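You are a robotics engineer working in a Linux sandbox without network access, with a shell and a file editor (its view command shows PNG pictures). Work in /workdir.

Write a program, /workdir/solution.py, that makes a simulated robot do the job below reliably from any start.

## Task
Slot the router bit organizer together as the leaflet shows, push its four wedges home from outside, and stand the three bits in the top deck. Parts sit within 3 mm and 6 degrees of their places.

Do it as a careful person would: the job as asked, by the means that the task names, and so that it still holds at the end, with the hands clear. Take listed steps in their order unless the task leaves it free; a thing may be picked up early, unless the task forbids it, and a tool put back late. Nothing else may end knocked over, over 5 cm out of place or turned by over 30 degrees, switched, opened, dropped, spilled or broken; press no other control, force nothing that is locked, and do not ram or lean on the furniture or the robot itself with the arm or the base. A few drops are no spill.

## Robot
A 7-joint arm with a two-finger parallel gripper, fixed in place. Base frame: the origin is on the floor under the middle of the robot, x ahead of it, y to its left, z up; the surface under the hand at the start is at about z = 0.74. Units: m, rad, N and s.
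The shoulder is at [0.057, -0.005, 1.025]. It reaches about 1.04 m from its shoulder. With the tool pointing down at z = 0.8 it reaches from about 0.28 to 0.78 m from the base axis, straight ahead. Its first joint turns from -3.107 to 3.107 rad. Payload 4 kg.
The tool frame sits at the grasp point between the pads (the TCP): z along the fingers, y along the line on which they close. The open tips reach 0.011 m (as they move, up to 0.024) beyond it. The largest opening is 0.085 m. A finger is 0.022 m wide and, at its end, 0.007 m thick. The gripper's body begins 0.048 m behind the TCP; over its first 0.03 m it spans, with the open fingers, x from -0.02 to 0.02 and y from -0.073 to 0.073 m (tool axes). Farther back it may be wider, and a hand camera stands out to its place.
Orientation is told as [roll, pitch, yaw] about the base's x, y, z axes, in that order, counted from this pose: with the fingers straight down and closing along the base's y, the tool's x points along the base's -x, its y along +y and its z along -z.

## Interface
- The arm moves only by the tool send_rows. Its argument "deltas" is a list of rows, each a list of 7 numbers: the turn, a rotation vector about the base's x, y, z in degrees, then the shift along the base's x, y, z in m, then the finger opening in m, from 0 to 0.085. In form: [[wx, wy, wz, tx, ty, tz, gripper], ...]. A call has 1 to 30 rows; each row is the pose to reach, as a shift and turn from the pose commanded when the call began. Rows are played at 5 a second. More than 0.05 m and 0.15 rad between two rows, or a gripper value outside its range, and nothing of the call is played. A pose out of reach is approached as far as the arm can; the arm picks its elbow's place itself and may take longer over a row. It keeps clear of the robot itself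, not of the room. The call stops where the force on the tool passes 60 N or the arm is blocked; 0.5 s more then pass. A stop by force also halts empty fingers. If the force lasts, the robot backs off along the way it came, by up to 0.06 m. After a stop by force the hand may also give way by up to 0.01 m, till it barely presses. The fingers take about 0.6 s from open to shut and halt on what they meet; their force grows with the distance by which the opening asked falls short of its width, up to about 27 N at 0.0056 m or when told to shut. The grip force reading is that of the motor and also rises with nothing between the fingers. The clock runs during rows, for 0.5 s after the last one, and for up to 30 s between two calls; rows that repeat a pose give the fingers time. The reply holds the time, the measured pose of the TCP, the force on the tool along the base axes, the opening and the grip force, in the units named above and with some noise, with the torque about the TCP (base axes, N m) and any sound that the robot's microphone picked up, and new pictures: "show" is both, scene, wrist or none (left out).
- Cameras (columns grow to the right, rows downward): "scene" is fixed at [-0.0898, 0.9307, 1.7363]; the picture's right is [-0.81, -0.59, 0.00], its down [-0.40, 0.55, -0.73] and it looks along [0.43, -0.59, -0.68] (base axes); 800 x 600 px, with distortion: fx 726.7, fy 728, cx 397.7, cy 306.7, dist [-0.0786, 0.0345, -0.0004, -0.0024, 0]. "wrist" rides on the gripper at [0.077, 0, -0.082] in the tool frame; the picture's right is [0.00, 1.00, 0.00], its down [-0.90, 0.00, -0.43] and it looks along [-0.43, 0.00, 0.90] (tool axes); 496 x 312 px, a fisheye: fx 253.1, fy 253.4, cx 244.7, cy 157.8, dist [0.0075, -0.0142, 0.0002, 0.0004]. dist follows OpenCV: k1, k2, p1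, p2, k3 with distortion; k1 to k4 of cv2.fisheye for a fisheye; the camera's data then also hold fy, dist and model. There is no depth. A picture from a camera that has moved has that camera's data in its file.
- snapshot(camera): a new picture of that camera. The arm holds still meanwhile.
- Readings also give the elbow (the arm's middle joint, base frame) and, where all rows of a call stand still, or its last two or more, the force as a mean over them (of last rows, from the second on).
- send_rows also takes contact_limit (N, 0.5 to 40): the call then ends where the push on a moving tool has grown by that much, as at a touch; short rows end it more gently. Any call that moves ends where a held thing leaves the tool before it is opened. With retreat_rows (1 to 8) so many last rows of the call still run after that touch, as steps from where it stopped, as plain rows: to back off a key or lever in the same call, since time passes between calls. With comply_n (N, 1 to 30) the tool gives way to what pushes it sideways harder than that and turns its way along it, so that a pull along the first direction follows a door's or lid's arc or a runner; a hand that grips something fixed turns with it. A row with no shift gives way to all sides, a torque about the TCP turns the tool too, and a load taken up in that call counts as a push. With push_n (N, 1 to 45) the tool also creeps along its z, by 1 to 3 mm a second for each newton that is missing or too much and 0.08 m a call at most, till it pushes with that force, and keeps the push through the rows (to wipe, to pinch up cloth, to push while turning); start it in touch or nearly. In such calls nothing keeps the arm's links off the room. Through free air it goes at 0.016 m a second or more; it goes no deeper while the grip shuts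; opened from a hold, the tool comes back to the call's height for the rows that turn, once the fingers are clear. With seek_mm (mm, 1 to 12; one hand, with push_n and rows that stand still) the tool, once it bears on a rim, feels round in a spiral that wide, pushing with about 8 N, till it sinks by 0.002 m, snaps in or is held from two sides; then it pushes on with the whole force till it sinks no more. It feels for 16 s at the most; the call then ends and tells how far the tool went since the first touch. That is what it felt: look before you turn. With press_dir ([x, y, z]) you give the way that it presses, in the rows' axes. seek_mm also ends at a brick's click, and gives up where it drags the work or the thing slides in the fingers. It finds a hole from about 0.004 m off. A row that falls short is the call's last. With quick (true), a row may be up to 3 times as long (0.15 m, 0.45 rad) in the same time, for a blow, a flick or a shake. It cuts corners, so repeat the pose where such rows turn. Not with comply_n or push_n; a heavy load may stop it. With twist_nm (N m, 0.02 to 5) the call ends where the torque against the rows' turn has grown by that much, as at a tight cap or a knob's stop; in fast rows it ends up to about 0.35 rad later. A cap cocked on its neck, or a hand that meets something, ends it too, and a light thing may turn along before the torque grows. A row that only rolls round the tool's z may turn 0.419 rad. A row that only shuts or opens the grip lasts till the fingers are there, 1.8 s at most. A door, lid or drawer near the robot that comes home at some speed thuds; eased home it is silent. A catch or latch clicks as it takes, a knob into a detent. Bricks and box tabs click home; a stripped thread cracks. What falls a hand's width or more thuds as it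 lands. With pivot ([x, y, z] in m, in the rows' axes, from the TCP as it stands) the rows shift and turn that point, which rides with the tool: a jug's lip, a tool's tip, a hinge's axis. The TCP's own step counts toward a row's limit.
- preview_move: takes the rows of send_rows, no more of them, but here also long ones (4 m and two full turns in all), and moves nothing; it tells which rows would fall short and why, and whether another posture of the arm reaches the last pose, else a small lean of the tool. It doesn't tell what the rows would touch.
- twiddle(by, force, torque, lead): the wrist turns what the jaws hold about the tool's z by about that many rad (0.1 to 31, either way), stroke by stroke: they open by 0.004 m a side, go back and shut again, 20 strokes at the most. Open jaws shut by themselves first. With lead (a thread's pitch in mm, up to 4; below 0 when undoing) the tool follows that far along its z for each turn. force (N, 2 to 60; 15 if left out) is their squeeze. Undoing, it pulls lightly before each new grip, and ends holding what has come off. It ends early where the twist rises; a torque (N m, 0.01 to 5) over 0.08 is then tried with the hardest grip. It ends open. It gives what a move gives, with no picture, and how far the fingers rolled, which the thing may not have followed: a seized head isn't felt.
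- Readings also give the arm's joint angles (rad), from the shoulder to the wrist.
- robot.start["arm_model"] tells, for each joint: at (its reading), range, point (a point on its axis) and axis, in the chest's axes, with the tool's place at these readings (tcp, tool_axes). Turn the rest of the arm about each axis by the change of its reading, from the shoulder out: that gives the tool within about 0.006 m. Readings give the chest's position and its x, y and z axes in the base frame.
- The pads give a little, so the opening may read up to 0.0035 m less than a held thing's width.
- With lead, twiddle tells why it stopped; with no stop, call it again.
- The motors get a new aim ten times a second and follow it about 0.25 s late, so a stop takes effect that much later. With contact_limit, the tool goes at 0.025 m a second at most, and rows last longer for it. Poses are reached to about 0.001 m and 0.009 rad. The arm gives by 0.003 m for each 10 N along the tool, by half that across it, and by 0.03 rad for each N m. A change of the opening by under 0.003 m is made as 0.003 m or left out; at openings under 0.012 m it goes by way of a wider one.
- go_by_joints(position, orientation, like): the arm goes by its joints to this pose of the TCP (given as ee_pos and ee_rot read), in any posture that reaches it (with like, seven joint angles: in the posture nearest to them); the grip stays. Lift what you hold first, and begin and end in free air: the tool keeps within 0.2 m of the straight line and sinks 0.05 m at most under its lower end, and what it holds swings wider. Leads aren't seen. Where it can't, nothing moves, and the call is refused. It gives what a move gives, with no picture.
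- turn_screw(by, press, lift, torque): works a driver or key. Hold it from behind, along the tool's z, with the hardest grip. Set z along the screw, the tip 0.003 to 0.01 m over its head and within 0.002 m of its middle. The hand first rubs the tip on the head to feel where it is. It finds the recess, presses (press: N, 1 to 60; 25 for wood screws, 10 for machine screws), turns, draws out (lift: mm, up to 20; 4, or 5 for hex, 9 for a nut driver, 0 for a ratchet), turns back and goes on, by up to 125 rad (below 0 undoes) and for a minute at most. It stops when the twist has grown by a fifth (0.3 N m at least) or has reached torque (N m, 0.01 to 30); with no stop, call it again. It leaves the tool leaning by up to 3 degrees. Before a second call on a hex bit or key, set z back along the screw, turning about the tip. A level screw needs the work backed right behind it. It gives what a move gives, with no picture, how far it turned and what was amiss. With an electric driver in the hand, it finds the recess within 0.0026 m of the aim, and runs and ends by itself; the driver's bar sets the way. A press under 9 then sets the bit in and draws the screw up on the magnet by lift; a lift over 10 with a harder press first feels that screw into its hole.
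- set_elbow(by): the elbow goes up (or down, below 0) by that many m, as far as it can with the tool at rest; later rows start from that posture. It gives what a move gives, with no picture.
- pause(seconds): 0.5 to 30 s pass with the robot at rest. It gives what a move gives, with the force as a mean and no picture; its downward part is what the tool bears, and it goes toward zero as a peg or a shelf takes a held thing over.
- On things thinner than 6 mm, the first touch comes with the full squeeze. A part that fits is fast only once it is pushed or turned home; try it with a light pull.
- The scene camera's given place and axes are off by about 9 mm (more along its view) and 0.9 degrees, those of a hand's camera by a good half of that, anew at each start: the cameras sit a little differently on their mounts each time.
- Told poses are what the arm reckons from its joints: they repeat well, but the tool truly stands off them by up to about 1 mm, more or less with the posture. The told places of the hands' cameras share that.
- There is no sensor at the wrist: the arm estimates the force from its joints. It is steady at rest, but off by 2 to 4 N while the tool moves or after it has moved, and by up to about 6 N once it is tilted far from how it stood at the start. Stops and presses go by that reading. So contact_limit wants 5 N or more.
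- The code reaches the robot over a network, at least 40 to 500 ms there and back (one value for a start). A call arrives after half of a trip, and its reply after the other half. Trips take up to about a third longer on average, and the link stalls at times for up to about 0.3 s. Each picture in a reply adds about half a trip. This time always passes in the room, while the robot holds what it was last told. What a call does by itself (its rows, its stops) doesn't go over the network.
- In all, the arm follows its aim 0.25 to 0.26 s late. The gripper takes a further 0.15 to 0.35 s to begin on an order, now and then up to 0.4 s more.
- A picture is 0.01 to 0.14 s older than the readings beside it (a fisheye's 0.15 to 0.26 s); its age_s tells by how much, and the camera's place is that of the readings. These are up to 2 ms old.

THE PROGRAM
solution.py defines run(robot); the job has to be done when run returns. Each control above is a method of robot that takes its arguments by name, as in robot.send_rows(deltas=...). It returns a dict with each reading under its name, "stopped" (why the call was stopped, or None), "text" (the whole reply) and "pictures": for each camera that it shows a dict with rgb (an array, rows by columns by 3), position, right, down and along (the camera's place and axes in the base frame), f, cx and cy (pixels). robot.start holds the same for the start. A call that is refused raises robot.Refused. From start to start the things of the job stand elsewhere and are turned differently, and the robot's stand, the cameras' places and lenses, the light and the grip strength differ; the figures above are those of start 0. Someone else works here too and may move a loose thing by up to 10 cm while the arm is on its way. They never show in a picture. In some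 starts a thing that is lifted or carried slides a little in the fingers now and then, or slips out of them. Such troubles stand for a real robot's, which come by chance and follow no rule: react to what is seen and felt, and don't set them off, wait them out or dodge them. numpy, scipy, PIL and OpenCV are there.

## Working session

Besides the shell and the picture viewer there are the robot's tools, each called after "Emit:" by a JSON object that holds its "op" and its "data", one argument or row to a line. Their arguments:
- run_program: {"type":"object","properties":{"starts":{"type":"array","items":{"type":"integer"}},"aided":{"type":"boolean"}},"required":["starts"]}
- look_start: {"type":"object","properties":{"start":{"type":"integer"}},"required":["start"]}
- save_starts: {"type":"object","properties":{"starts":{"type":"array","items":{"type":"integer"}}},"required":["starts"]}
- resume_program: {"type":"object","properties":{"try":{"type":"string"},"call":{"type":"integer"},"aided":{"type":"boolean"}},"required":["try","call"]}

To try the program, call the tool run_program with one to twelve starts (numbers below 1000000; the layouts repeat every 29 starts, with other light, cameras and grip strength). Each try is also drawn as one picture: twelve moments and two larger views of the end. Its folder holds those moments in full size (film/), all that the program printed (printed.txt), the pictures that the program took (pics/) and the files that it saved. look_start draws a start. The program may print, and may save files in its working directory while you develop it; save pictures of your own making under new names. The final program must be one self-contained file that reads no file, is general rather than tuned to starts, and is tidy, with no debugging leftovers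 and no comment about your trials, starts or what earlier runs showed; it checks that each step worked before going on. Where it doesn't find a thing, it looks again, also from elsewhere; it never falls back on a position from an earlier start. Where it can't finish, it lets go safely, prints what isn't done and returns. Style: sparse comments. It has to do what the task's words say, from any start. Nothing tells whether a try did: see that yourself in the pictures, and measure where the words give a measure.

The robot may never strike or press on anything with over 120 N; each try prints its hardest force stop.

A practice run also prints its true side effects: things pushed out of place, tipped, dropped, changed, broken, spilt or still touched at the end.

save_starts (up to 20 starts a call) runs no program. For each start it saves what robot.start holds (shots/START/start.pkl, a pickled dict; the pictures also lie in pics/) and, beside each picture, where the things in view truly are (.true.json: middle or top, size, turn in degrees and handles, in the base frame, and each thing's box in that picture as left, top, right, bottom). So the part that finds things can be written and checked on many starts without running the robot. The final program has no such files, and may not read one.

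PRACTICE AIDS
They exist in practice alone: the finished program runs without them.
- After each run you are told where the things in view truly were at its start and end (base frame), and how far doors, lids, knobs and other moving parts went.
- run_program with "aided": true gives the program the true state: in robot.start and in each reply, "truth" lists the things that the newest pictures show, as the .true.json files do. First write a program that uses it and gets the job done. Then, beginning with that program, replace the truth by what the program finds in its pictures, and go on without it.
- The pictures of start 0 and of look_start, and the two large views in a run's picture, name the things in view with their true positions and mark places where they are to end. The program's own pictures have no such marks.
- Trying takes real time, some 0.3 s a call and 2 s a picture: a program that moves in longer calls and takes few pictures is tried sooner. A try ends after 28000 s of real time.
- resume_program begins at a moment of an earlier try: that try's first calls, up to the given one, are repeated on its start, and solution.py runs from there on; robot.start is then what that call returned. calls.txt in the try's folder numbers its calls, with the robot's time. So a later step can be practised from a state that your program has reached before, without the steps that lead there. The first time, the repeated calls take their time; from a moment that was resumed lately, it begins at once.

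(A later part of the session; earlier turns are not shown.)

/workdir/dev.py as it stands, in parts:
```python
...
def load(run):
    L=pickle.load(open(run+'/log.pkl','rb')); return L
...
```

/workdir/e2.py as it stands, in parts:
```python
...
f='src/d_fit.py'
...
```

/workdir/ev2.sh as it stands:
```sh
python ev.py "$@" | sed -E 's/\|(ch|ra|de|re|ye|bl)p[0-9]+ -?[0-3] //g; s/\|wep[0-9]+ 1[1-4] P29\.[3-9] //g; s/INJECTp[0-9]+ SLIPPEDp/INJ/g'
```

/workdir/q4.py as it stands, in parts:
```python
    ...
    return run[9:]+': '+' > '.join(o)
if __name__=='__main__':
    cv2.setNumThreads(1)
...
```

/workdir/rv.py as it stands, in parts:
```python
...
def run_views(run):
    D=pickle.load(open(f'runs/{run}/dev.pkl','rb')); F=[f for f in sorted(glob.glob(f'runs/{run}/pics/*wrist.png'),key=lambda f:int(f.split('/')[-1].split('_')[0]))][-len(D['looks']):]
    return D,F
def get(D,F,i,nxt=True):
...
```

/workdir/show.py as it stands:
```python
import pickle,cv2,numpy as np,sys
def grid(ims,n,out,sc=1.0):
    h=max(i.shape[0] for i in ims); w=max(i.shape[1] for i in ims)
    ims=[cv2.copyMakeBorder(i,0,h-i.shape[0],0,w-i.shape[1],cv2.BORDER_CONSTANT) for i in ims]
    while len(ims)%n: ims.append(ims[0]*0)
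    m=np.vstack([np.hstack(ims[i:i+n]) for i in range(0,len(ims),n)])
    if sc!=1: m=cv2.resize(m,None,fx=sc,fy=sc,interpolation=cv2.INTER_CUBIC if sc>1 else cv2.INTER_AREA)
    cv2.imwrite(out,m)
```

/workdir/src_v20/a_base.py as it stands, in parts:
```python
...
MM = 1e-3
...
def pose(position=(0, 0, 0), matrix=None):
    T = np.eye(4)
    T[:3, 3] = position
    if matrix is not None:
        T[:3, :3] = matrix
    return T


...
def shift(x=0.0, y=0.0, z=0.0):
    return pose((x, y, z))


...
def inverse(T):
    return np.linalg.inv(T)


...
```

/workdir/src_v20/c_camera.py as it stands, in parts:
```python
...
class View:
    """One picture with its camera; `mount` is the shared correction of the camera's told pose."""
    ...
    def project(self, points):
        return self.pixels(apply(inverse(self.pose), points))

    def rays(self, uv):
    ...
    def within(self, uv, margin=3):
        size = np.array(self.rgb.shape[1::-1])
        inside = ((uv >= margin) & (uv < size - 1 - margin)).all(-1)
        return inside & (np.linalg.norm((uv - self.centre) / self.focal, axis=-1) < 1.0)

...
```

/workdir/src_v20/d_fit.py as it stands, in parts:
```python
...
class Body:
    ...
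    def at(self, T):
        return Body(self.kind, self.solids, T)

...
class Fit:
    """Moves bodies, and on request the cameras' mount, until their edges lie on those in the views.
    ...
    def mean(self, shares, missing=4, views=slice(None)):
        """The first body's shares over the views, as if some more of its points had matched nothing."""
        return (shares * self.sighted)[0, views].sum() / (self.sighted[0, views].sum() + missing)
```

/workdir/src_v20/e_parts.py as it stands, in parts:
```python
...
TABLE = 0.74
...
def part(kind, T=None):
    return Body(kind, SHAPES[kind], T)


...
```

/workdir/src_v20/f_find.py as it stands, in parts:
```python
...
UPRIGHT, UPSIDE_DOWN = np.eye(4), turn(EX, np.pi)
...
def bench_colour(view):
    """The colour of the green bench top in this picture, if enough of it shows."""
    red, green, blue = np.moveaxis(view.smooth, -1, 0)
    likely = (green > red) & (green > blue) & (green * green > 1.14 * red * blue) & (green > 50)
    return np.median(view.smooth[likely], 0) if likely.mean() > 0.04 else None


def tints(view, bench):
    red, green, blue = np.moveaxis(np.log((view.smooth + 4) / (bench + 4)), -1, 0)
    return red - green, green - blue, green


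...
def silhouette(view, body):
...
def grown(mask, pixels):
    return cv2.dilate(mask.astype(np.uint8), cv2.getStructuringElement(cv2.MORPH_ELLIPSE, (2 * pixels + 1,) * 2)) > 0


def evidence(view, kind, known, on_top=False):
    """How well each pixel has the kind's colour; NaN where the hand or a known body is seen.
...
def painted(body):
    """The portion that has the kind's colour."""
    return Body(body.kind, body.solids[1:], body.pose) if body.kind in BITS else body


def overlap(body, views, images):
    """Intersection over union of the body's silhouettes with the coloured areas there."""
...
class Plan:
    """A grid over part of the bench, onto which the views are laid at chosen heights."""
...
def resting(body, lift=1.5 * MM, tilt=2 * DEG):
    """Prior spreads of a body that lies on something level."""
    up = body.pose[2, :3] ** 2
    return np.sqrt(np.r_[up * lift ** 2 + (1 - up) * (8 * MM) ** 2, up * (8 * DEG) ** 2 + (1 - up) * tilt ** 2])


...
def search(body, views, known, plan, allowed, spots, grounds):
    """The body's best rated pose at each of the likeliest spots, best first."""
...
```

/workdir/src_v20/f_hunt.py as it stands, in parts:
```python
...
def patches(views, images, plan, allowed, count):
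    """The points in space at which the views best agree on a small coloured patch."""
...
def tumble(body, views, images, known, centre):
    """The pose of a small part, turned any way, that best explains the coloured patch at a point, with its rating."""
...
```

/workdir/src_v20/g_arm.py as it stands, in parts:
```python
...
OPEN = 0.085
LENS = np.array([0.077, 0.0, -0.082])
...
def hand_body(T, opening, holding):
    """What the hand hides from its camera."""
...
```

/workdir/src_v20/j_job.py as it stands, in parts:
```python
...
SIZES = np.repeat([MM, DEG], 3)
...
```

View /workdir/runs/032_start126/film.png

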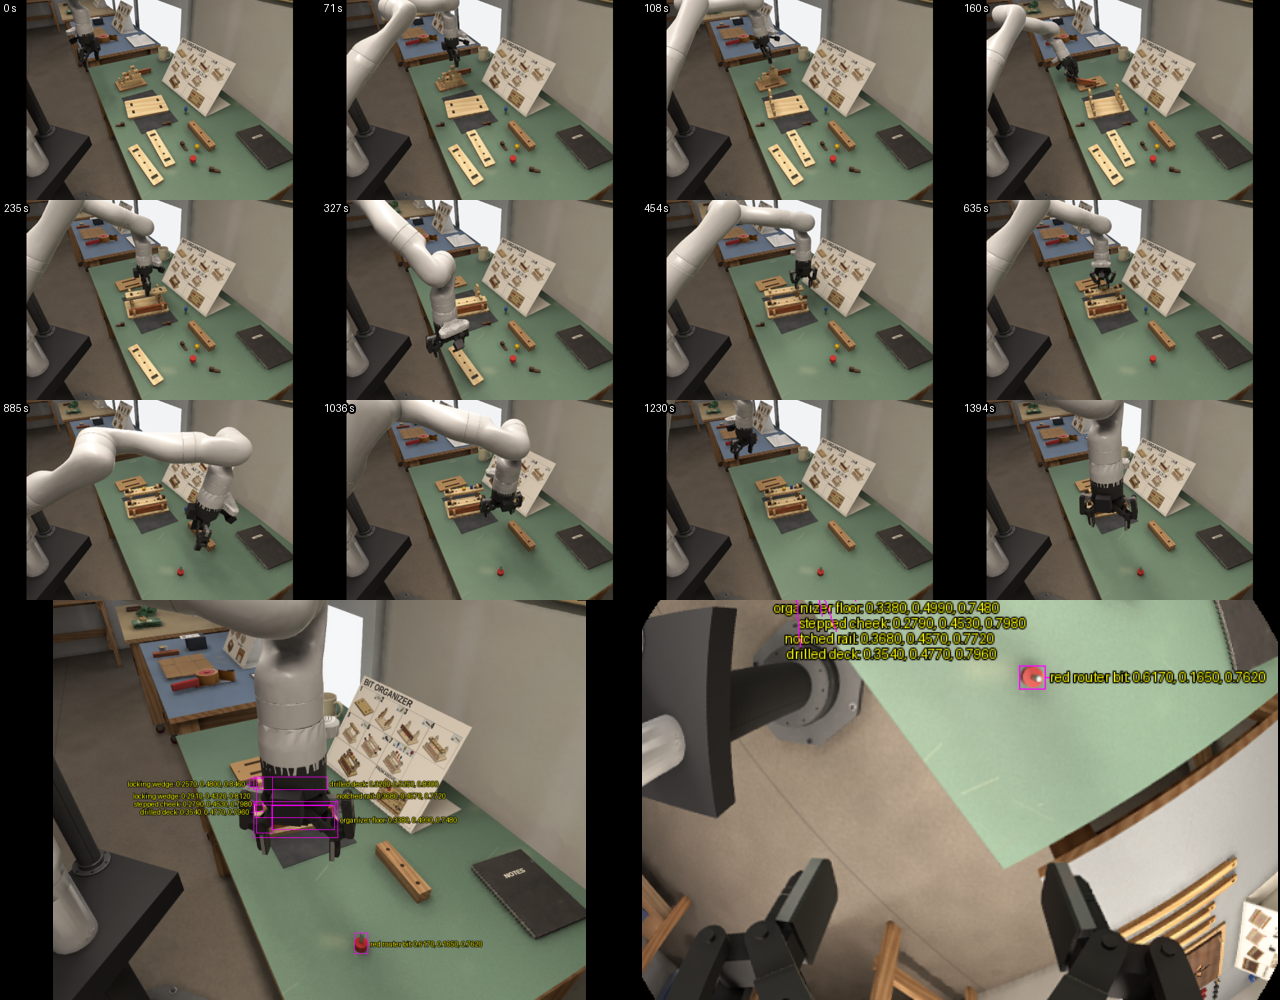

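```bash
cd /workdir; python build.py hook.py; cat src/f_find.py; sed -n 1,80p src/c_camera.py | tail -32
```

```text
# ---------------------------------------------------------------- finding things by colour

# Redness, yellowness and brightness, as log ratios to the green bench top.
PALE = (0.08, 0.48), (-0.25, 0.5), (0.08, 9)
BROWN = (0.27, 0.68), (0.1, 0.65), (-9, 0.55)
COLOURS = {
    'bench': ((-0.15, 0.09), (-0.1, 0.1), (-0.8, 9)),
    'floor': PALE, 'deck': PALE, 'rack': BROWN, 'block': BROWN,
    'leaflet': ((0.08, 0.6), (-0.25, 0.6), (-0.6, 9)),
    'rail': ((0.48, 1.0), (0.06, 0.65), (-9, 9)),
    'wedge': ((0.22, 0.7), (-0.11, 0.28), (-9, 0.1)),
    'red bit': ((0.55, 9), (-0.4, 0.1), (-9, 9)),
    'yellow bit': ((0.1, 0.7), (0.55, 9), (-9, 9)),
    'blue bit': ((-9, 0.12), (-9, -0.3), (-9, 9)),
}
QUARTER = np.pi / 2
UPRIGHT, UPSIDE_DOWN = np.eye(4), turn(EX, np.pi)
ON_SIDES = [turn(EX, QUARTER), turn(EX, -QUARTER)]
RESTS = {'deck': [UPRIGHT, ON_SIDES[0]], 'rail': [UPRIGHT, ON_SIDES[0], UPSIDE_DOWN],
         'wedge': [UPRIGHT, *ON_SIDES, UPSIDE_DOWN, turn(EY, QUARTER), turn(EY, 209 * DEG)],
         'red bit': [UPRIGHT, ON_SIDES[0], UPSIDE_DOWN], 'yellow bit': [UPRIGHT, ON_SIDES[0]],
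         'blue bit': [UPRIGHT, ON_SIDES[0]]}


def bench_colour(view):
    """The colour of the green bench top in this picture, if enough of it shows."""
    red, green, blue = np.moveaxis(view.smooth, -1, 0)
    likely = (green > red) & (green > blue) & (green * green > 1.14 * red * blue) & (green > 50)
    return np.median(view.smooth[likely], 0) if likely.mean() > 0.04 else None


def tints(view, bench):
    red, green, blue = np.moveaxis(np.log((view.smooth + 4) / (bench + 4)), -1, 0)
    return red - green, green - blue, green


def membership(view, kind):
    """How well each pixel has the kind's colour; an overexposed one may be redder or yellower than it shows."""
    slack = np.moveaxis((view.smooth > 248) * [0.15, 0.3, 0], -1, 0)
    grades = [np.minimum(value + more - low, high - value)
              for value, more, (low, high) in zip(view.tints, slack, COLOURS[kind])]
    return (0.5 + np.min(grades, 0) / 0.08).clip(0, 1).astype(np.float32)


def silhouette(view, body):
    if view.sights is None:
        rows, columns = view.rgb.shape[:2]
        view.sights = view.rays(np.stack(np.meshgrid(np.arange(columns), np.arange(rows)), -1)) @ view.pose[:3, :3]
    camera = view.pose
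    middle = apply(inverse(camera), body.middle)
    distance = np.linalg.norm(middle)
    mask = view.sights @ middle > np.sqrt(max(distance ** 2 - body.radius ** 2, 0))
    mask[mask] = body.hides(apply(camera, view.sights[mask] * (distance + body.radius)), camera[:3, 3])
    return mask


def grown(mask, pixels):
    return cv2.dilate(mask.astype(np.uint8), cv2.getStructuringElement(cv2.MORPH_ELLIPSE, (2 * pixels + 1,) * 2)) > 0


def evidence(view, kind, known, on_top=False):
    """How well each pixel has the kind's colour; NaN where the hand or a known body is seen.

    For a thing that may lie on top of other bodies, only the pixels with their own colours are ruled out.
    """
    image, tint = membership(view, kind), np.dstack(view.tints)
    hidden = np.zeros(image.shape, bool)
    for body in [*view.covers, *known]:
        key = id(body.solids[0]), body.pose.tobytes(), view.mount.tobytes()
        if key not in view.masks:
            view.masks[key] = ndimage.binary_fill_holes(silhouette(view, body))
        mask = view.masks[key]
        if not on_top or body.kind in (kind, 'hand', 'leaflet'):
            hidden |= mask
        elif mask.any():
            image[mask] *= (np.abs(tint[mask] - np.median(tint[mask], 0)) > [0.12, 0.12, 0.45]).any(1)
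    if on_top:
        image = cv2.morphologyEx(image, cv2.MORPH_OPEN, np.ones((3, 3), np.uint8))
    image[grown(hidden, 2)] = np.nan
    return image


def painted(body):
    """The portion that has the kind's colour."""
    return Body(body.kind, body.solids[1:], body.pose) if body.kind in BITS else body


def overlap(body, views, images):
    """Intersection over union of the body's silhouettes with the coloured areas there."""
    both = either = 0.0
    for view, image in zip(views, images):
        mask = silhouette(view, painted(body))
        if mask.any():
            inside = image[mask]
            around = image[grown(mask, int(np.clip(np.sqrt(mask.sum()) / 3, 3, 9))) & ~mask]
            both += np.nansum(inside)
            either += np.isfinite(inside).sum() + np.nansum(around)
    return (both + 7) / (either + 10)


class Plan:
    """A grid over part of the bench, onto which the views are laid at chosen heights."""

    def __init__(self, low, high, cell):
        self.cell = cell
        self.xy = np.stack(np.meshgrid(np.arange(low[0], high[0], cell), np.arange(low[1], high[1], cell)), -1)

    def cropped(self, area, *maps):
        """The plan, an area and more maps on it, cut down to that area with a border."""
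        window = ndimage.find_objects(grown(area, 25).astype(int))[0]
        xy = self.xy[window]
        return Plan(xy[0, 0], xy[-1, -1] + self.cell / 2, self.cell), area[window], *(m[window] for m in maps)

    def inland(self, area):
        """A function that tells how far inside the area a point lies; outside it's below 0."""
        depth = (ndimage.distance_transform_edt(area) - ndimage.distance_transform_edt(~area)) * self.cell
        return lambda point: depth[tuple(np.clip((point[:2] - self.xy[0, 0])[::-1] // self.cell, 0,
                                                 np.array(area.shape) - 1).astype(int))]

    def mosaic(self, views, images, z, doubt=0.2):
        points = np.dstack([self.xy, np.full(self.xy.shape[:2], z)])
        total, count = np.zeros((2, *self.xy.shape[:2]), np.float32)
        for view, image in zip(views, images):
            uv = view.project(points)
            value = np.where(view.within(uv), view.sample(uv, image), np.nan)
            total += np.nan_to_num(value)
            count += np.isfinite(value)
        return total / (count + doubt)

    def stencil(self, xy, reach):
        """Positive on a cross-section, negative on a band around it."""
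        size = int(reach / self.cell) + 6
        mask = np.zeros((2 * size + 1,) * 2, np.uint8)
        cells = np.round(xy / self.cell).astype(int) + size
        mask[cells[:, 1], cells[:, 0]] = 1
        mask = ndimage.binary_fill_holes(cv2.morphologyEx(mask, cv2.MORPH_CLOSE, np.ones((5, 5), np.uint8)))
        band = grown(mask, 4) & ~grown(mask, 1)
        return (mask / mask.sum() - 0.7 * band / band.sum()).astype(np.float32)

    def guesses(self, body, views, images, ground, allowed):
        """Likely poses of a body that rests on the ground as it is turned now, with their scores."""
        cloud = painted(body).cloud
        if body.kind == 'leaflet':
            cloud = cloud[cloud[:, 1] < -0.04] * [1, 1, 0]
        seat = -np.r_[(cloud.min(0) + cloud.max(0))[:2] / 2, body.cloud[:, 2].min()]
        cloud = cloud + seat
        cloud[:, :2] *= 1 - self.cell / 2 / cloud.max(0)[:2]
        low, high = cloud[:, 2].min(), cloud[:, 2].max()
        levels = [high] if high - low < 0.015 else low + (high - low) * np.array([0.15, 0.5, 0.85])
        reach = np.linalg.norm(cloud[:, :2], axis=1).max()
        layers = [(self.mosaic(views, images, ground + z),
                   self.stencil(cloud[np.abs(cloud[:, 2] - z) < 0.005, :2], reach)) for z in levels]
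        yaws = np.linspace(0, 360, 2 * int(np.clip(reach / self.cell * 1.5, 6, 45)), endpoint=False)
        scores = np.zeros((len(yaws), *allowed.shape), np.float32)
        for k, yaw in enumerate(yaws):
            for mosaic, stencil in layers:
                spin = cv2.getRotationMatrix2D((len(stencil) // 2,) * 2, -yaw, 1)
                scores[k] += cv2.filter2D(mosaic, -1, cv2.warpAffine(stencil, spin, stencil.shape),
                                          borderType=cv2.BORDER_CONSTANT) * allowed / len(layers)
        best = scores.max(0)
        peaks = best == ndimage.maximum_filter(best, int(min(reach, 0.03) / self.cell) * 2 + 1)
        rest = shift(*seat) @ body.pose
        return [(best[i, j], flat(*self.xy[i, j], ground, yaws[scores[:, i, j].argmax()] * DEG), rest)
                for i, j in np.argwhere(peaks & (best > 0.15))]


def resting(body, lift=1.5 * MM, tilt=2 * DEG):
    """Prior spreads of a body that lies on something level."""
    up = body.pose[2, :3] ** 2
    return np.sqrt(np.r_[up * lift ** 2 + (1 - up) * (8 * MM) ** 2, up * (8 * DEG) ** 2 + (1 - up) * tilt ** 2])


def rate(body, views, images, known, spreads=None):
    """Fit the body where it is guessed and tell how well edges and colours bear it out; upright is likelier."""
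    fit = Fit([body], [resting(body) if spreads is None else spreads], views, known, reaches=(6, 4, 2.5, 1.5))
    share = fit.matched.sum() / (fit.sighted.sum() + 4 + 0.05 * fit.sighted.max())
    return share * overlap(body, views, images) * (1 if body.pose[2, 2] > 0.9 else 0.9)


def search(body, views, known, plan, allowed, spots, grounds):
    """The body's best rated pose at each of the likeliest spots, best first."""
    images = [evidence(view, body.kind, known, len(grounds) > 1) for view in views]
    guesses = [guess for rest in RESTS.get(body.kind, [UPRIGHT]) for ground in grounds
               for guess in plan.guesses(body.at(rest), views, images, ground, allowed)]
    guesses.sort(key=lambda guess: -guess[0])
    found = []
    while guesses and len(found) < spots:
        top, centre, _ = guesses[0]
        here = [np.linalg.norm((place - centre)[:2, 3]) < 0.022 for _, place, _ in guesses]
        trials = [body.at(place @ turn(EZ, yaw) @ rest) for score, place, rest in itertools.compress(guesses, here)
                  if score > 0.55 * top for yaw in headings(body.at(rest))]
        found.append(best_of(trials, views, images, known))
        guesses = [guess for guess, near in zip(guesses, here) if not near]
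    return sorted(found, key=lambda pair: -pair[0])


def headings(body):
    """The turns that a coloured patch doesn't tell apart."""
    upright = abs(body.pose[2, 2]) > 0.9
    if body.kind in BITS:
        return [0] if upright else np.arange(8) * np.pi / 4
    return [0] if body.kind in ('floor', 'deck', 'block') else [0, np.pi]


def best_of(trials, views, images, known):
    """The best rated trial; a doubtful one is jogged, as its edges may have caught on the wrong ones."""
    ground, best = trials[0].cloud[:, 2].min(), (0, trials[0])
    for attempt in range(4):
        score, body = best_pair((rate(trial, views, images, known), trial) for trial in trials)
        if score < best[0] + 0.02:
            break
        best = score, body
        if not 0.15 < score < 0.66:
            break
        axes = body.pose[:3, np.abs(body.pose[2, :3]).argsort()[:2]].T
        step, drop = min(6 * MM, body.radius / 7), min(0, ground - body.cloud[:, 2].min())
        trials = [body.at(shift(*(size * step * axis)[:2], drop) @ body.pose)
                  for axis in axes for size in (-2, -1, 1, 2)]
    return best


def bench_area(green):
    labels, _ = ndimage.label(ndimage.binary_opening(green, iterations=2))
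    sizes = np.bincount(labels.ravel())
    cells = np.argwhere(green & (labels > 0) & (sizes[labels] > 0.1 * sizes[1:].max()))[:, ::-1]
    return cv2.fillConvexPoly(np.zeros(green.shape, np.uint8), cv2.convexHull(cells.astype(np.int32)), 1) > 0


def level_spin(body):
    """Turn a bit about its own axis so that its x is level."""
    if body.kind in BITS:
        up = body.pose[2, :3]
        angle = np.arctan2(-up[0], up[1]) if abs(up[2]) < 0.9 else -heading(body.pose) * np.sign(up[2])
        body.pose = body.pose @ turn(EZ, angle)


def lookalikes(body):
    """The poses that a body may have been taken for from afar."""
    turns = [turn(EX, k * QUARTER) @ T for T in HALF_TURNS for k in range(4)][1:]
    jogs = [shift(x * MM, y * MM) for x, y in ((-3, 0), (3, 0), (0, -5), (0, 5))]
    pitches = [turn(EY, angle * DEG) for angle in (-29, -18, 18, 29) if body.pose[2, 2] < 0.5]
    turns = {'wedge': turns + pitches, 'rail': turns[:3], 'cheek': jogs, 'deck': []}.get(body.kind, [UPSIDE_DOWN])
    if body.kind in BITS and abs(body.pose[2, 2]) < 0.7:
        turns += [turn(body.pose[2, :3], angle * DEG) for angle in (-14, -9, -4.5, 4.5, 9, 14)]
    pivot = pose((painted(body).low + painted(body).high) / 2)
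    others = [body.at(body.pose @ pivot @ T @ inverse(pivot)) for T in turns]
    return [shift(z=body.cloud[:, 2].min() - other.cloud[:, 2].min()) @ other.pose for other in others]
        return m * self.focal + self.centre

    def project(self, points):
        return self.pixels(apply(inverse(self.pose), points))

    def rays(self, uv):
        def lift(m):
            if not self.fisheye:
                return unit(np.concatenate([m, np.ones_like(m[..., :1])], -1))
            t = np.linalg.norm(m, axis=-1, keepdims=True)
            return np.concatenate([unit(m) * np.sin(t), np.cos(t)], -1)

        uv = np.asarray(uv, float)
        m = (uv - self.centre) / self.focal
        for _ in range(5):
            m = m + (uv - self.pixels(lift(m))) / self.focal
        return lift(m) @ self.pose[:3, :3].T

    def on_level(self, uv, z):
        eye, d = self.pose[:3, 3], self.rays(uv)
        return eye + d * ((z - eye[2]) / np.minimum(d[..., 2:], -1e-3))

    def within(self, uv, margin=3):
        size = np.array(self.rgb.shape[1::-1])
        inside = ((uv >= margin) & (uv < size - 1 - margin)).all(-1)
        return inside & (np.linalg.norm((uv - self.centre) / self.focal, axis=-1) < 1.0)

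    def sample(self, uv, image=None):
        image = self.smooth if image is None else image
        grid = uv.reshape(len(uv), -1, 2).astype(np.float32)
        values = cv2.remap(image, grid, None, cv2.INTER_LINEAR, borderMode=cv2.BORDER_REPLICATE)
        return values.reshape(uv.shape[:-1] + image.shape[2:])
```

Emit:
{"op": "run_program", "data": {
  "starts": [126],
  "aided": true
}}

```text
start 126: the program ran to its end; ended at 778 s after 432 calls; force stops 0; side effects: none; picture: runs/033_start126/film.png
truly, at the start (base frame, m): organizer floor middle [0.337, 0.5, 0.748], turned 35.0 degrees; stepped cheek middle [0.174, 0.662, 0.798], turned -45.0 degrees; stepped cheek middle [0.132, 0.705, 0.798], turned -45.0 degrees; notched rail middle [0.147, 0.81, 0.758], turned -136.0 degrees; drilled deck middle [0.469, 0.159, 0.746], turned -37.0 degrees; locking wedge middle [0.483, 0.407, 0.752], turned 10.0 degrees; locking wedge middle [0.742, 0.216, 0.75], turned -171.0 degrees; drilled deck middle [0.5, 0.257, 0.746], turned -46.0 degrees; locking wedge middle [0.27, 0.326, 0.75], turned 23.0 degrees; locking wedge middle [0.599, 0.295, 0.75], turned 137.0 degrees; red router bit middle [0.651, 0.22, 0.762], turned 163.0 degrees; yellow router bit middle [0.656, 0.288, 0.765], turned -52.0 degrees; blue router bit middle [0.555, 0.512, 0.766], turned -160.0 degrees
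truly, at the end (base frame, m): organizer floor middle [0.337, 0.5, 0.748], turned 35.0 degrees; stepped cheek middle [0.278, 0.454, 0.798], turned 35.0 degrees; stepped cheek middle [0.401, 0.54, 0.798], turned 35.0 degrees; notched rail middle [0.367, 0.457, 0.772], turned -145.0 degrees; drilled deck middle [0.319, 0.526, 0.83], turned 35.0 degrees; locking wedge middle [0.416, 0.522, 0.812], turned 35.0 degrees; locking wedge middle [0.382, 0.57, 0.846], turned 35.0 degrees; drilled deck middle [0.353, 0.477, 0.796], turned 35.0 degrees; locking wedge middle [0.256, 0.481, 0.846], turned -145.0 degrees; locking wedge middle [0.289, 0.432, 0.812], turned -145.0 degrees; red router bit middle [0.285, 0.502, 0.83], turned -147.0 degrees; yellow router bit middle [0.32, 0.525, 0.833], turned -17.0 degrees; blue router bit middle [0.354, 0.55, 0.834], turned -163.0 degrees
The organizer is built and the bits stand in it.
```

```bash
cd /workdir; ls runs/032_start126/pics/*wrist.png | wc -l; grep snapshot runs/032_start126/calls.txt | awk '{printf "%d:%d(c%d) ", NR, $2, $1}' | cut -d' ' -f108-; ls runs/032_start126/pics | sed -n 1,6p; sh ev2.sh 033; grep survey runs/033_start126/log.txt | cut -c1-100; sed -n 1,40p src/c_camera.py
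```

```text
242
108:618(c335) 109:620(c337) 110:626(c340) 111:628(c342) 112:632(c344) 113:636(c347) 114:639(c349) 115:655(c355) 116:657(c357) 117:662(c361) 118:664(c363) 119:673(c369) 120:677(c371) 121:687(c376) 122:695(c378) 123:698(c380) 124:710(c385) 125:717(c387) 126:720(c389) 127:722(c391) 128:724(c393) 129:726(c395) 130:728(c397) 131:747(c399) 132:751(c401) 133:762(c406) 134:770(c408) 135:774(c410) 136:784(c415) 137:790(c417) 138:794(c419) 139:804(c424) 140:812(c426) 141:814(c428) 142:816(c430) 143:818(c432) 144:821(c434) 145:823(c436) 146:839(c438) 147:842(c440) 148:853(c445) 149:860(c447) 150:864(c449) 151:874(c454) 152:881(c456) 153:885(c458) 154:895(c463) 155:904(c465) 156:906(c467) 157:912(c471) 158:914(c473) 159:919(c476) 160:922(c478) 161:926(c480) 162:930(c483) 163:932(c485) 164:935(c487) 165:939(c489) 166:949(c494) 167:956(c496) 168:960(c498) 169:970(c503) 170:972(c505) 171:976(c507) 172:986(c512) 173:990(c514) 174:992(c516) 175:994(c518) 176:996(c520) 177:998(c522) 178:1001(c524) 179:1014(c526) 180:1018(c528) 181:1029(c533) 182:1036(c535) 183:1040(c537) 184:1050(c542) 185:1052(c544) 186:1056(c546) 187:1066(c551) 188:1069(c553) 189:1072(c555) 190:1074(c557) 191:1076(c559) 192:1079(c561) 193:1081(c563) 194:1101(c565) 195:1105(c567) 196:1117(c572) 197:1123(c574) 198:1127(c576) 199:1138(c581) 200:1145(c583) 201:1149(c585) 202:1159(c590) 203:1167(c592) 204:1171(c594) 205:1182(c599) 206:1188(c601) 207:1192(c603) 208:1202(c608) 209:1204(c610) 210:1208(c612) 211:1218(c617) 212:1222(c619) 213:1224(c621) 214:1226(c623) 215:1228(c625) 216:1230(c627) 217:1232(c629) 218:1245(c631) 219:1249(c633) 220:1259(c638) 221:1261(c640) 222:1265(c642) 223:1275(c647) 224:1278(c649) 225:1282(c651) 226:1292(c656) 227:1299(c658) 228:1301(c660) 229:1303(c662) 230:1306(c664) 231:1308(c666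) 232:1310(c668) 233:1331(c670) 234:1334(c672) 235:1346(c677) 236:1352(c679) 237:1356(c681) 238:1367(c686) 239:1373(c688) 240:1377(c690) 241:1388(c695) 
000_scene.json
000_scene.png
000_wrist.json
000_wrist.png
002_wrist.json
002_wrist.png
126: |chp18 SLIPPEDp22 hunt0.32 hunt0.51 refindp28 |ra>asidep37 SLIDp49 |dep51 SLIDp57 -0 |dep61 SLIDp66 -1 SLIDp68 |we>asidep94 |blp125 SLIPPEDp129 refindp132 AUDITp141 END 778s real 889 cpu 107
38 c21 p9 survey [ 6.88 -0.84 -8.08 -0.21  0.1  -0.35] ['floor', 'cheek', 'cheek', 'deck', 'deck', '


# ---------------------------------------------------------------- pictures

class View:
    """One picture with its camera; `mount` is the shared correction of the camera's told pose."""

    def __init__(self, picture, mount):
        self.rgb = np.asarray(picture['rgb'])
        u, _, vt = np.linalg.svd(np.array([picture[k] for k in ('right', 'down', 'along')], float).T)
        self.told = pose(picture['position'], u @ vt)
        self.focal = np.array([picture['f'], picture.get('fy', picture['f'])], float)
        self.centre = np.array([picture['cx'], picture['cy']], float)
        self.dist = np.r_[picture.get('dist', []), np.zeros(5)][:5]
        self.fisheye = picture.get('model') == 'fisheye'
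        self.mount = mount
        self.hand = None
        self.covers = []
        self.tints = self.sights = None
        self.masks = {}
        self.smooth = cv2.GaussianBlur(self.rgb.astype(np.float32), (0, 0), 0.6)

    @property
    def pose(self):
        return self.told @ twist(self.mount)

    def pixels(self, q):
        """Pixels of points given in the camera's frame."""
        k = self.dist
        if self.fisheye:
            r = np.hypot(q[..., 0], q[..., 1]) + 1e-12
            t = np.arctan2(r, q[..., 2])
            t2 = np.minimum(t * t, 2.0)
            m = q[..., :2] * (t * (1 + t2 * (k[0] + t2 * (k[1] + t2 * (k[2] + t2 * k[3])))) / r)[..., None]
        else:
            x, y = np.moveaxis(q[..., :2] / np.maximum(q[..., 2:], 1e-3), -1, 0).clip(-1.5, 1.5)
            r2 = x * x + y * y
            d = 1 + r2 * (k[0] + r2 * (k[1] + r2 * k[4]))
            m = np.stack([x * d + 2 * k[2] * x * y + k[3] * (r2 + 2 * x * x),
                          y * d + k[2] * (r2 + 2 * y * y) + 2 * k[3] * x * y], -1)
```

```bash
cd /workdir; cat > raw.py <<'E'
from dev import *
def files(run): return sorted(glob.glob(f'runs/{run}/pics/*wrist.png'),key=lambda f:int(f.split('/')[-1].split('_')[0]))
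def rawview(f,mount,colour,opening=OPEN,held=False):
    p=json.load(open(f[:-3]+'json')); p['rgb']=cv2.imread(f)[:,:,::-1].copy(); v=View(p,np.array(mount))
    C=pose(LENS,np.array([[0,1,0],[-.9,0,-.43],[-.43,0,.9]]).T/[1,.9975,.9975]); v.hand=v.told@inverse(C)
    v.covers=[hand_body(v.hand,opening,held)]; c=bench_colour(v); v.tints=tints(v,np.array(colour) if c is None else c); return v
if __name__=='__main__':
    F=files(sys.argv[1]); ims=[]; sc=float(sys.argv[4])
    for i in eval(sys.argv[2]):
        im=cv2.resize(cv2.imread(F[i])[::-1,::-1],None,fx=sc,fy=sc,interpolation=cv2.INTER_CUBIC); cv2.putText(im,str(i),(5,20),0,.6,(0,0,255),2); ims.append(im)
    grid(ims,int(sys.argv[3]),'v/a.jpg')
E
python raw.py 032_start126 "range(115,127)" 4 0.8
```

```text
(no output)
```

View /workdir/v/a.jpg

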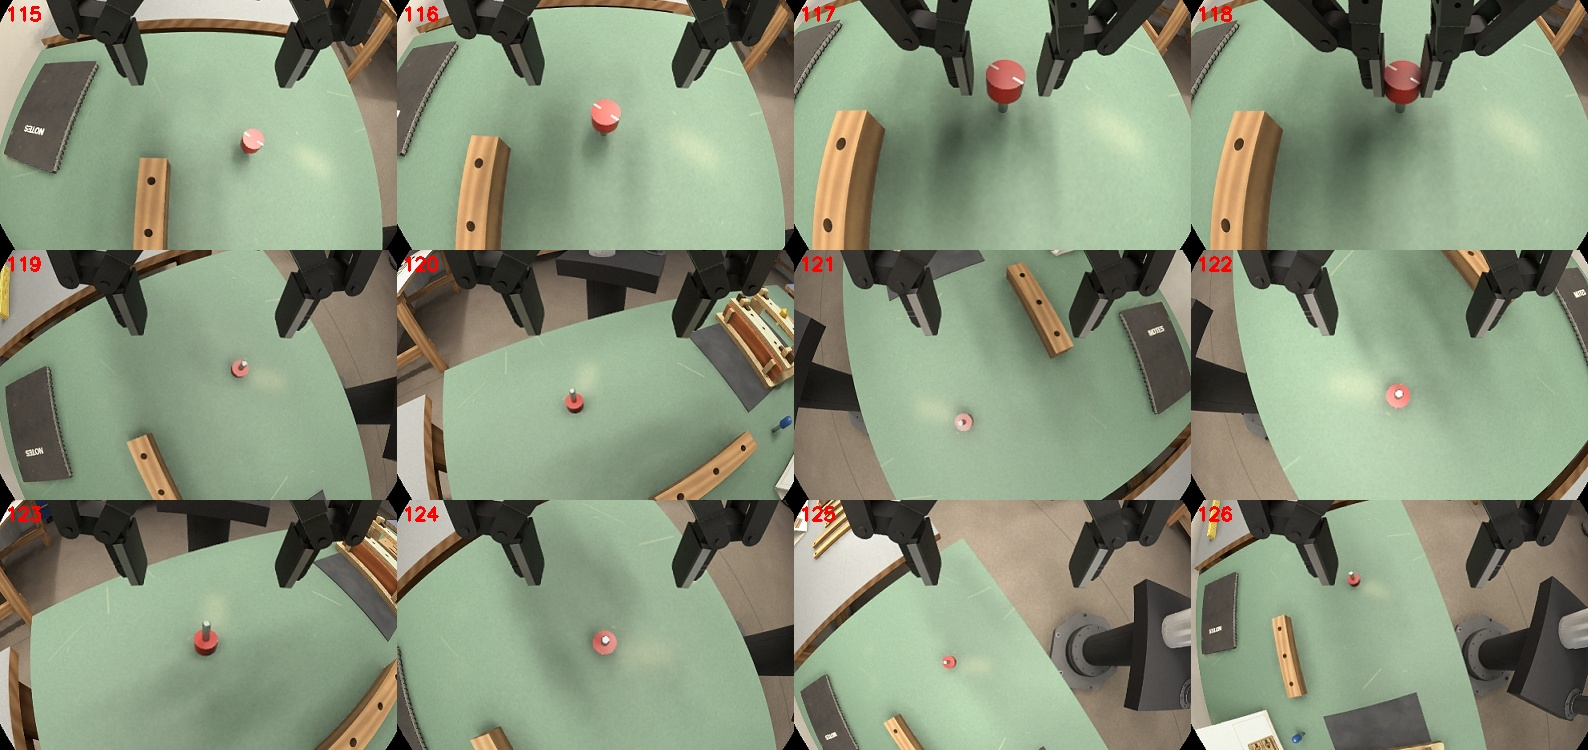

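```bash
cd /workdir; cat > q5.py <<'E'
from raw import *
F=files('032_start126'); m=np.array([6.88,-.84,-8.08,-.21,.1,-.35])*SIZES
b=part('red bit'); ar=np.array([.63,.2,TABLE]); ims=[]
for idx in ([119,120,121],[122,123,124]):
    V=[rawview(F[i],m,[130,155,130.]) for i in idx]
    plan=Plan(ar[:2]-.3,ar[:2]+.3,.004); al=np.linalg.norm(plan.xy-ar[:2],axis=-1)<.2
    for s,x in search(b,V,[],plan,al,2,(TABLE+MM,)): print(round(s,2),(x.middle*1e3).round(),x.pose[2,:3].round(2))
    x=b.at(shift(.617,.165,TABLE+.044)@UPSIDE_DOWN); I=[evidence(v,'red bit',[]) for v in V]
    f=Fit([x],[resting(x)],V,[],reaches=(6,4,2.5,1.5)); print('true',f.matched,f.sighted,overlap(x,V,I),[round(overlap(x,[v],[i]),2) for v,i in zip(V,I)],x.middle)
    for v,i in zip(V,I):
        u=v.project(x.middle).astype(int); w=np.s_[u[1]-30:u[1]+30,u[0]-30:u[0]+30]
        ims.append(cv2.resize(np.vstack([v.rgb[w][:,:,::-1],np.dstack([(np.nan_to_num(i[w])*255).astype(np.uint8)]*3)]),None,fx=4,fy=4,interpolation=0))
        k=silhouette(v,painted(x)); print([np.percentile(t[k],[10,30,50,90]).round(2) for t in v.tints])
grid(ims,6,'v/a.jpg')
E
python q5.py
```

```text
0.35 [616. 164. 761.] [ 0.03 -0.   -1.  ]
true [[86. 97. 53.]] [[ 91. 105.  62.]] 0.44270536175713626 [np.float64(0.51), np.float64(0.75), np.float64(0.04)] [0.6155 0.1644 0.7611]
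[array([0.26, 0.49, 0.56, 0.63]), array([-0.12, -0.11, -0.11,  0.01]), array([-0.67, -0.28, -0.18, -0.1 ])]
[array([0.43, 0.7 , 0.79, 0.9 ]), array([-0.09, -0.09, -0.06,  0.1 ]), array([-1.41, -0.76, -0.51, -0.38])]
[array([0.23, 0.3 , 0.36, 0.46]), array([-0.14, -0.12, -0.12, -0.07]), array([-0.27, -0.02,  0.03,  0.15])]
0.56 [616. 165. 761.] [ 0.01 -0.   -1.  ]
true [[48. 94. 54.]] [[ 55. 104.  57.]] 0.7160529847193401 [np.float64(0.74), np.float64(0.75), np.float64(0.66)] [0.616  0.1646 0.7613]
[array([0.29, 0.52, 0.57, 0.76]), array([-0.13, -0.12, -0.11, -0.09]), array([-0.37, -0.29, -0.17, -0.01])]
[array([0.51, 0.79, 0.87, 1.03]), array([-0.09, -0.08, -0.05,  0.11]), array([-1.55, -0.89, -0.64, -0.47])]
[array([0.28, 0.54, 0.59, 0.78]), array([-0.13, -0.11, -0.1 , -0.08]), array([-0.56, -0.39, -0.27, -0.1 ])]
```

View /workdir/v/a.jpg

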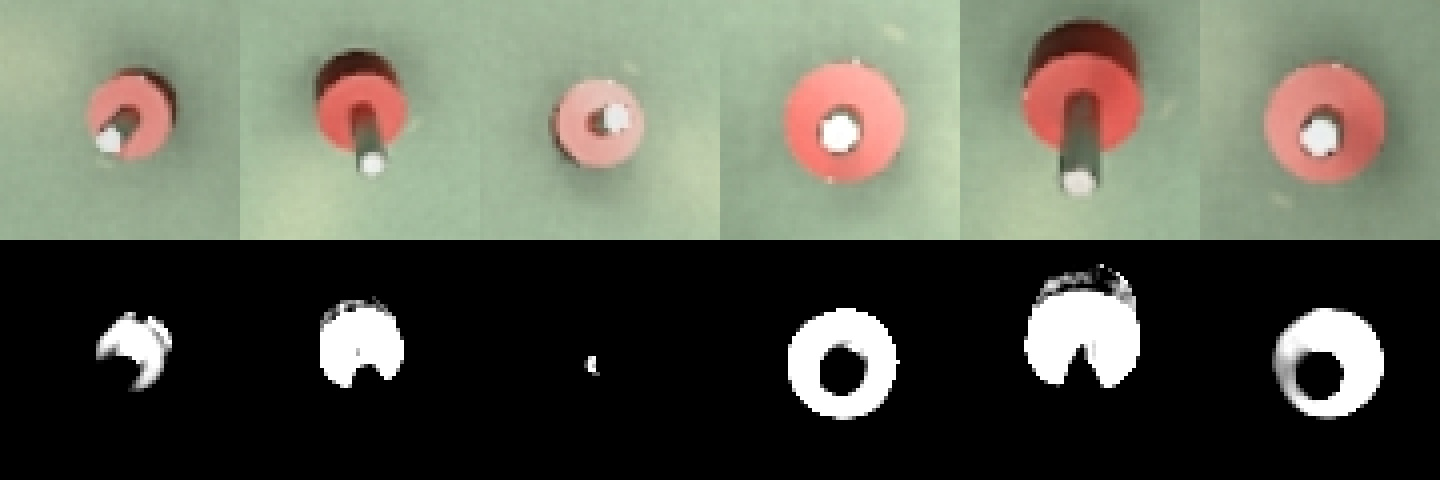

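```bash
cd /workdir; cat > q5.py <<'E'
from raw import *
F=files('032_start126'); m=np.array([6.88,-.84,-8.08,-.21,.1,-.35])*SIZES
b=part('red bit'); ar=np.array([.617,.165,TABLE]); ims=[]
for idx in ([119,120,121],[122,123,124],[133,134,135],[136,137,138],[148,149,150],[151,152,153]):
    V=[rawview(F[i],m,[130,155,130.]) for i in idx]
    plan=Plan(ar[:2]-.14,ar[:2]+.14,.004); al=np.linalg.norm(plan.xy-ar[:2],axis=-1)<.04
    I=[evidence(v,'red bit',[],True) for v in V]
    P=patches(V,I,plan,al,1); print(idx[0],P,[v.project(ar).round() for v in V])
    for p in P:
        s,x=tumble(b,V,I,[],p); print(' tumble',round(s,2),(x.middle*1e3).round(),x.pose[2,:3].round(2))
    for s,x in search(b,V,[],plan,al,1,(TABLE+MM,)): print(' seek',round(s,2),(x.middle*1e3).round(),x.pose[2,:3].round(2))
E
python q5.py
```

```text
119 [array([0.617, 0.169, 0.754])] [array([198., 161.]), array([273., 116.]), array([281.,  97.])]
 tumble 0.31 [615. 164. 761.] [-0.02 -0.07 -1.  ]
 seek 0.36 [616. 164. 761.] [ 0.03 -0.   -1.  ]
122 [array([0.621, 0.169, 0.758])] [array([236., 128.]), array([239., 128.]), array([237., 132.])]
 tumble 0.22 [629. 168. 754.] [ 0.24 -0.89 -0.4 ]
 seek 0.56 [616. 165. 761.] [ 0.  0. -1.]
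133 [array([0.617, 0.161, 0.746])] [array([233., 130.]), array([270., 115.]), array([250., 109.])]
 tumble 0.19 [626. 172. 761.] [ 0.32 -0.66 -0.68]
 seek 0.43 [616. 165. 762.] [ 0.02 -0.02 -1.  ]
136 [array([0.617, 0.165, 0.742])] [array([208., 135.]), array([199., 136.]), array([254.,  83.])]
 tumble 0.12 [602. 166. 745.] [0.86 0.41 0.3 ]
 seek 0.22 [616. 165. 761.] [-0.03  0.   -1.  ]
148 [array([0.621, 0.165, 0.75 ])] [array([236., 107.]), array([237.,  98.]), array([212.,  91.])]
 tumble 0.18 [617. 178. 743.] [-0.63  0.67  0.38]
 seek 0.36 [616. 165. 762.] [-0.    0.01 -1.  ]
151 [array([0.617, 0.161, 0.742])] [array([242., 149.]), array([265., 117.]), array([247., 116.])]
 tumble 0.22 [603. 161. 744.] [ 0.4  -0.86  0.31]
 seek 0.42 [617. 165. 761.] [-0.05  0.01 -1.  ]
```

```bash
cd /workdir; cat > q6.py <<'E'
from rv import *
rng=np.random.default_rng(0); IN=[];OUT=[]
for d in sorted(glob.glob('runs/02[147]_*'))+['runs/033_start126']:
    run=d[5:]; D,F=run_views(run); n=0
    for i in rng.permutation(np.arange(12,len(F)-1)):
        if D['looks'][i]['held'] or not any(k=='red bit' for k,T in D['looks'][i]['loose']): continue
        if not any(k=='red bit' for k,T in D['looks'][i+1]['loose']): continue
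        v,a,b,c,h=get(D,F,i); r=[x for x in b if x.kind=='red bit'][0]
        if not v.within(v.project(r.middle),15) or np.linalg.norm(r.middle-v.pose[:3,3])>.4: continue
        m=silhouette(v,painted(r))
        if any((silhouette(v,o)&m).any() for o in a+b+c+v.covers if o is not r) or not m.any(): continue
        T=np.dstack(v.tints); sat=(v.smooth>248).any(-1); T=np.dstack([T,sat]); inner=~grown(~m,1)
        if inner.sum()<20 or np.median(T[inner][:,0])<.2: continue
        IN.append(T[inner]); rays=v.sights@v.pose[:3,:3].T; out=~grown(m,5)&(rays[...,2]<-.6)&~grown(silhouette(v,v.covers[0]),2)
        for o in c:
            if o.kind=='leaflet': out&=~silhouette(v,o)
        OUT.append(T[out][::3]); n+=1
        if n>=5: break
pickle.dump((IN,OUT),open('red.pkl','wb')); print(len(IN))
E
timeout 550 python q6.py; cat > q7.py <<'E'
import pickle,numpy as np
IN,OUT=pickle.load(open('red.pkl','rb'))
def box(T,r,y0,y1): return (T[:,0]>r)&(T[:,1]>y0)&(T[:,1]<y1)
rules={'now':lambda T:box(T,.55,-.4,.1),'.45':lambda T:box(T,.45,-.4,.1),'.45/.04':lambda T:box(T,.45,-.4,.04),'.36/0':lambda T:box(T,.36,-.4,0),'.33/-.03':lambda T:box(T,.33,-.4,-.03),
 'now+.33/-.05':lambda T:box(T,.55,-.4,.1)|box(T,.33,-.4,-.05),'now+.3/-.07':lambda T:box(T,.55,-.4,.1)|box(T,.3,-.4,-.07),
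 'slant':lambda T:box(T,.32,-.4,.1)&(T[:,0]-1.5*T[:,1]>.45),'slant2':lambda T:box(T,.34,-.4,.2)&(T[:,0]-2*T[:,1]>.5),'slant3':lambda T:box(T,.32,-.4,9)&(T[:,0]-3*T[:,1]>.55)}
for k,f in rules.items():
    r=np.array([f(T).mean() for T in IN]); o=np.array([f(T).sum()*3 for T in OUT]); print('%14s'%k,np.percentile(r,[1,5,15,50]).round(2),np.percentile(o,[50,75,90,99]).round())
E
python q7.py
```

```text
164
           now [0.1  0.76 0.83 0.93] [  0.   0.  12. 245.]
           .45 [0.56 0.79 0.87 0.95] [  4.  40. 140. 693.]
       .45/.04 [0.28 0.46 0.57 0.74] [  0.   6.  26. 219.]
         .36/0 [0.17 0.31 0.51 0.68] [ 15. 140. 290. 802.]
      .33/-.03 [0.11 0.22 0.4  0.59] [ 12.  83. 163. 416.]
  now+.33/-.05 [0.73 0.79 0.87 0.95] [  6.  27.  70. 377.]
   now+.3/-.07 [0.73 0.79 0.87 0.96] [  4.  27.  57. 303.]
         slant [0.73 0.79 0.88 0.96] [  6.  22.  70. 375.]
        slant2 [0.84 0.91 0.95 0.99] [  0.  12.  24. 172.]
        slant3 [0.84 0.87 0.93 0.97] [  3.  15.  35. 218.]
```

```bash
cd /workdir; cat > q7.py <<'E'
import pickle,numpy as np
IN,OUT=pickle.load(open('red.pkl','rb'))
def g(T,r,p,s,y=.2): return (.5+np.min([T[:,0]+s*T[:,3]-r,T[:,1]+.4,y-T[:,1],T[:,0]-2*T[:,1]-p],0)/.08).clip(0,1)
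for a in [(.55,-9,.15,.1),(.34,.5,0),(.34,.5,.15),(.34,.55,0),(.34,.55,.15),(.36,.56,.15),(.32,.55,0),(.38,.58,.15),(.34,.6,.15)]:
    r=np.array([g(T,*a).mean() for T in IN]); o=np.array([g(T,*a).sum()*3 for T in OUT]); print('%24s'%(a,),np.percentile(r,[0,1,5,15,50]).round(2),np.percentile(o,[50,75,90,99]).round())
E
python q7.py
```

```text
   (0.55, -9, 0.15, 0.1) [0.   0.15 0.76 0.82 0.92] [  0.   4.  16. 271.]
          (0.34, 0.5, 0) [0.   0.84 0.91 0.94 0.99] [  4.  16.  38. 182.]
       (0.34, 0.5, 0.15) [0.   0.84 0.91 0.95 0.99] [  4.  18.  47. 444.]
         (0.34, 0.55, 0) [0.   0.83 0.89 0.94 0.98] [ 0.  8. 17. 74.]
      (0.34, 0.55, 0.15) [0.   0.83 0.89 0.94 0.98] [  1.   9.  20. 285.]
      (0.36, 0.56, 0.15) [0.   0.83 0.89 0.94 0.98] [  0.   6.  14. 141.]
         (0.32, 0.55, 0) [0.   0.84 0.89 0.94 0.98] [ 2. 11. 21. 82.]
      (0.38, 0.58, 0.15) [0.   0.82 0.88 0.93 0.98] [ 0.  4. 11. 62.]
       (0.34, 0.6, 0.15) [0.   0.82 0.87 0.93 0.97] [ 0.  6. 14. 59.]
```

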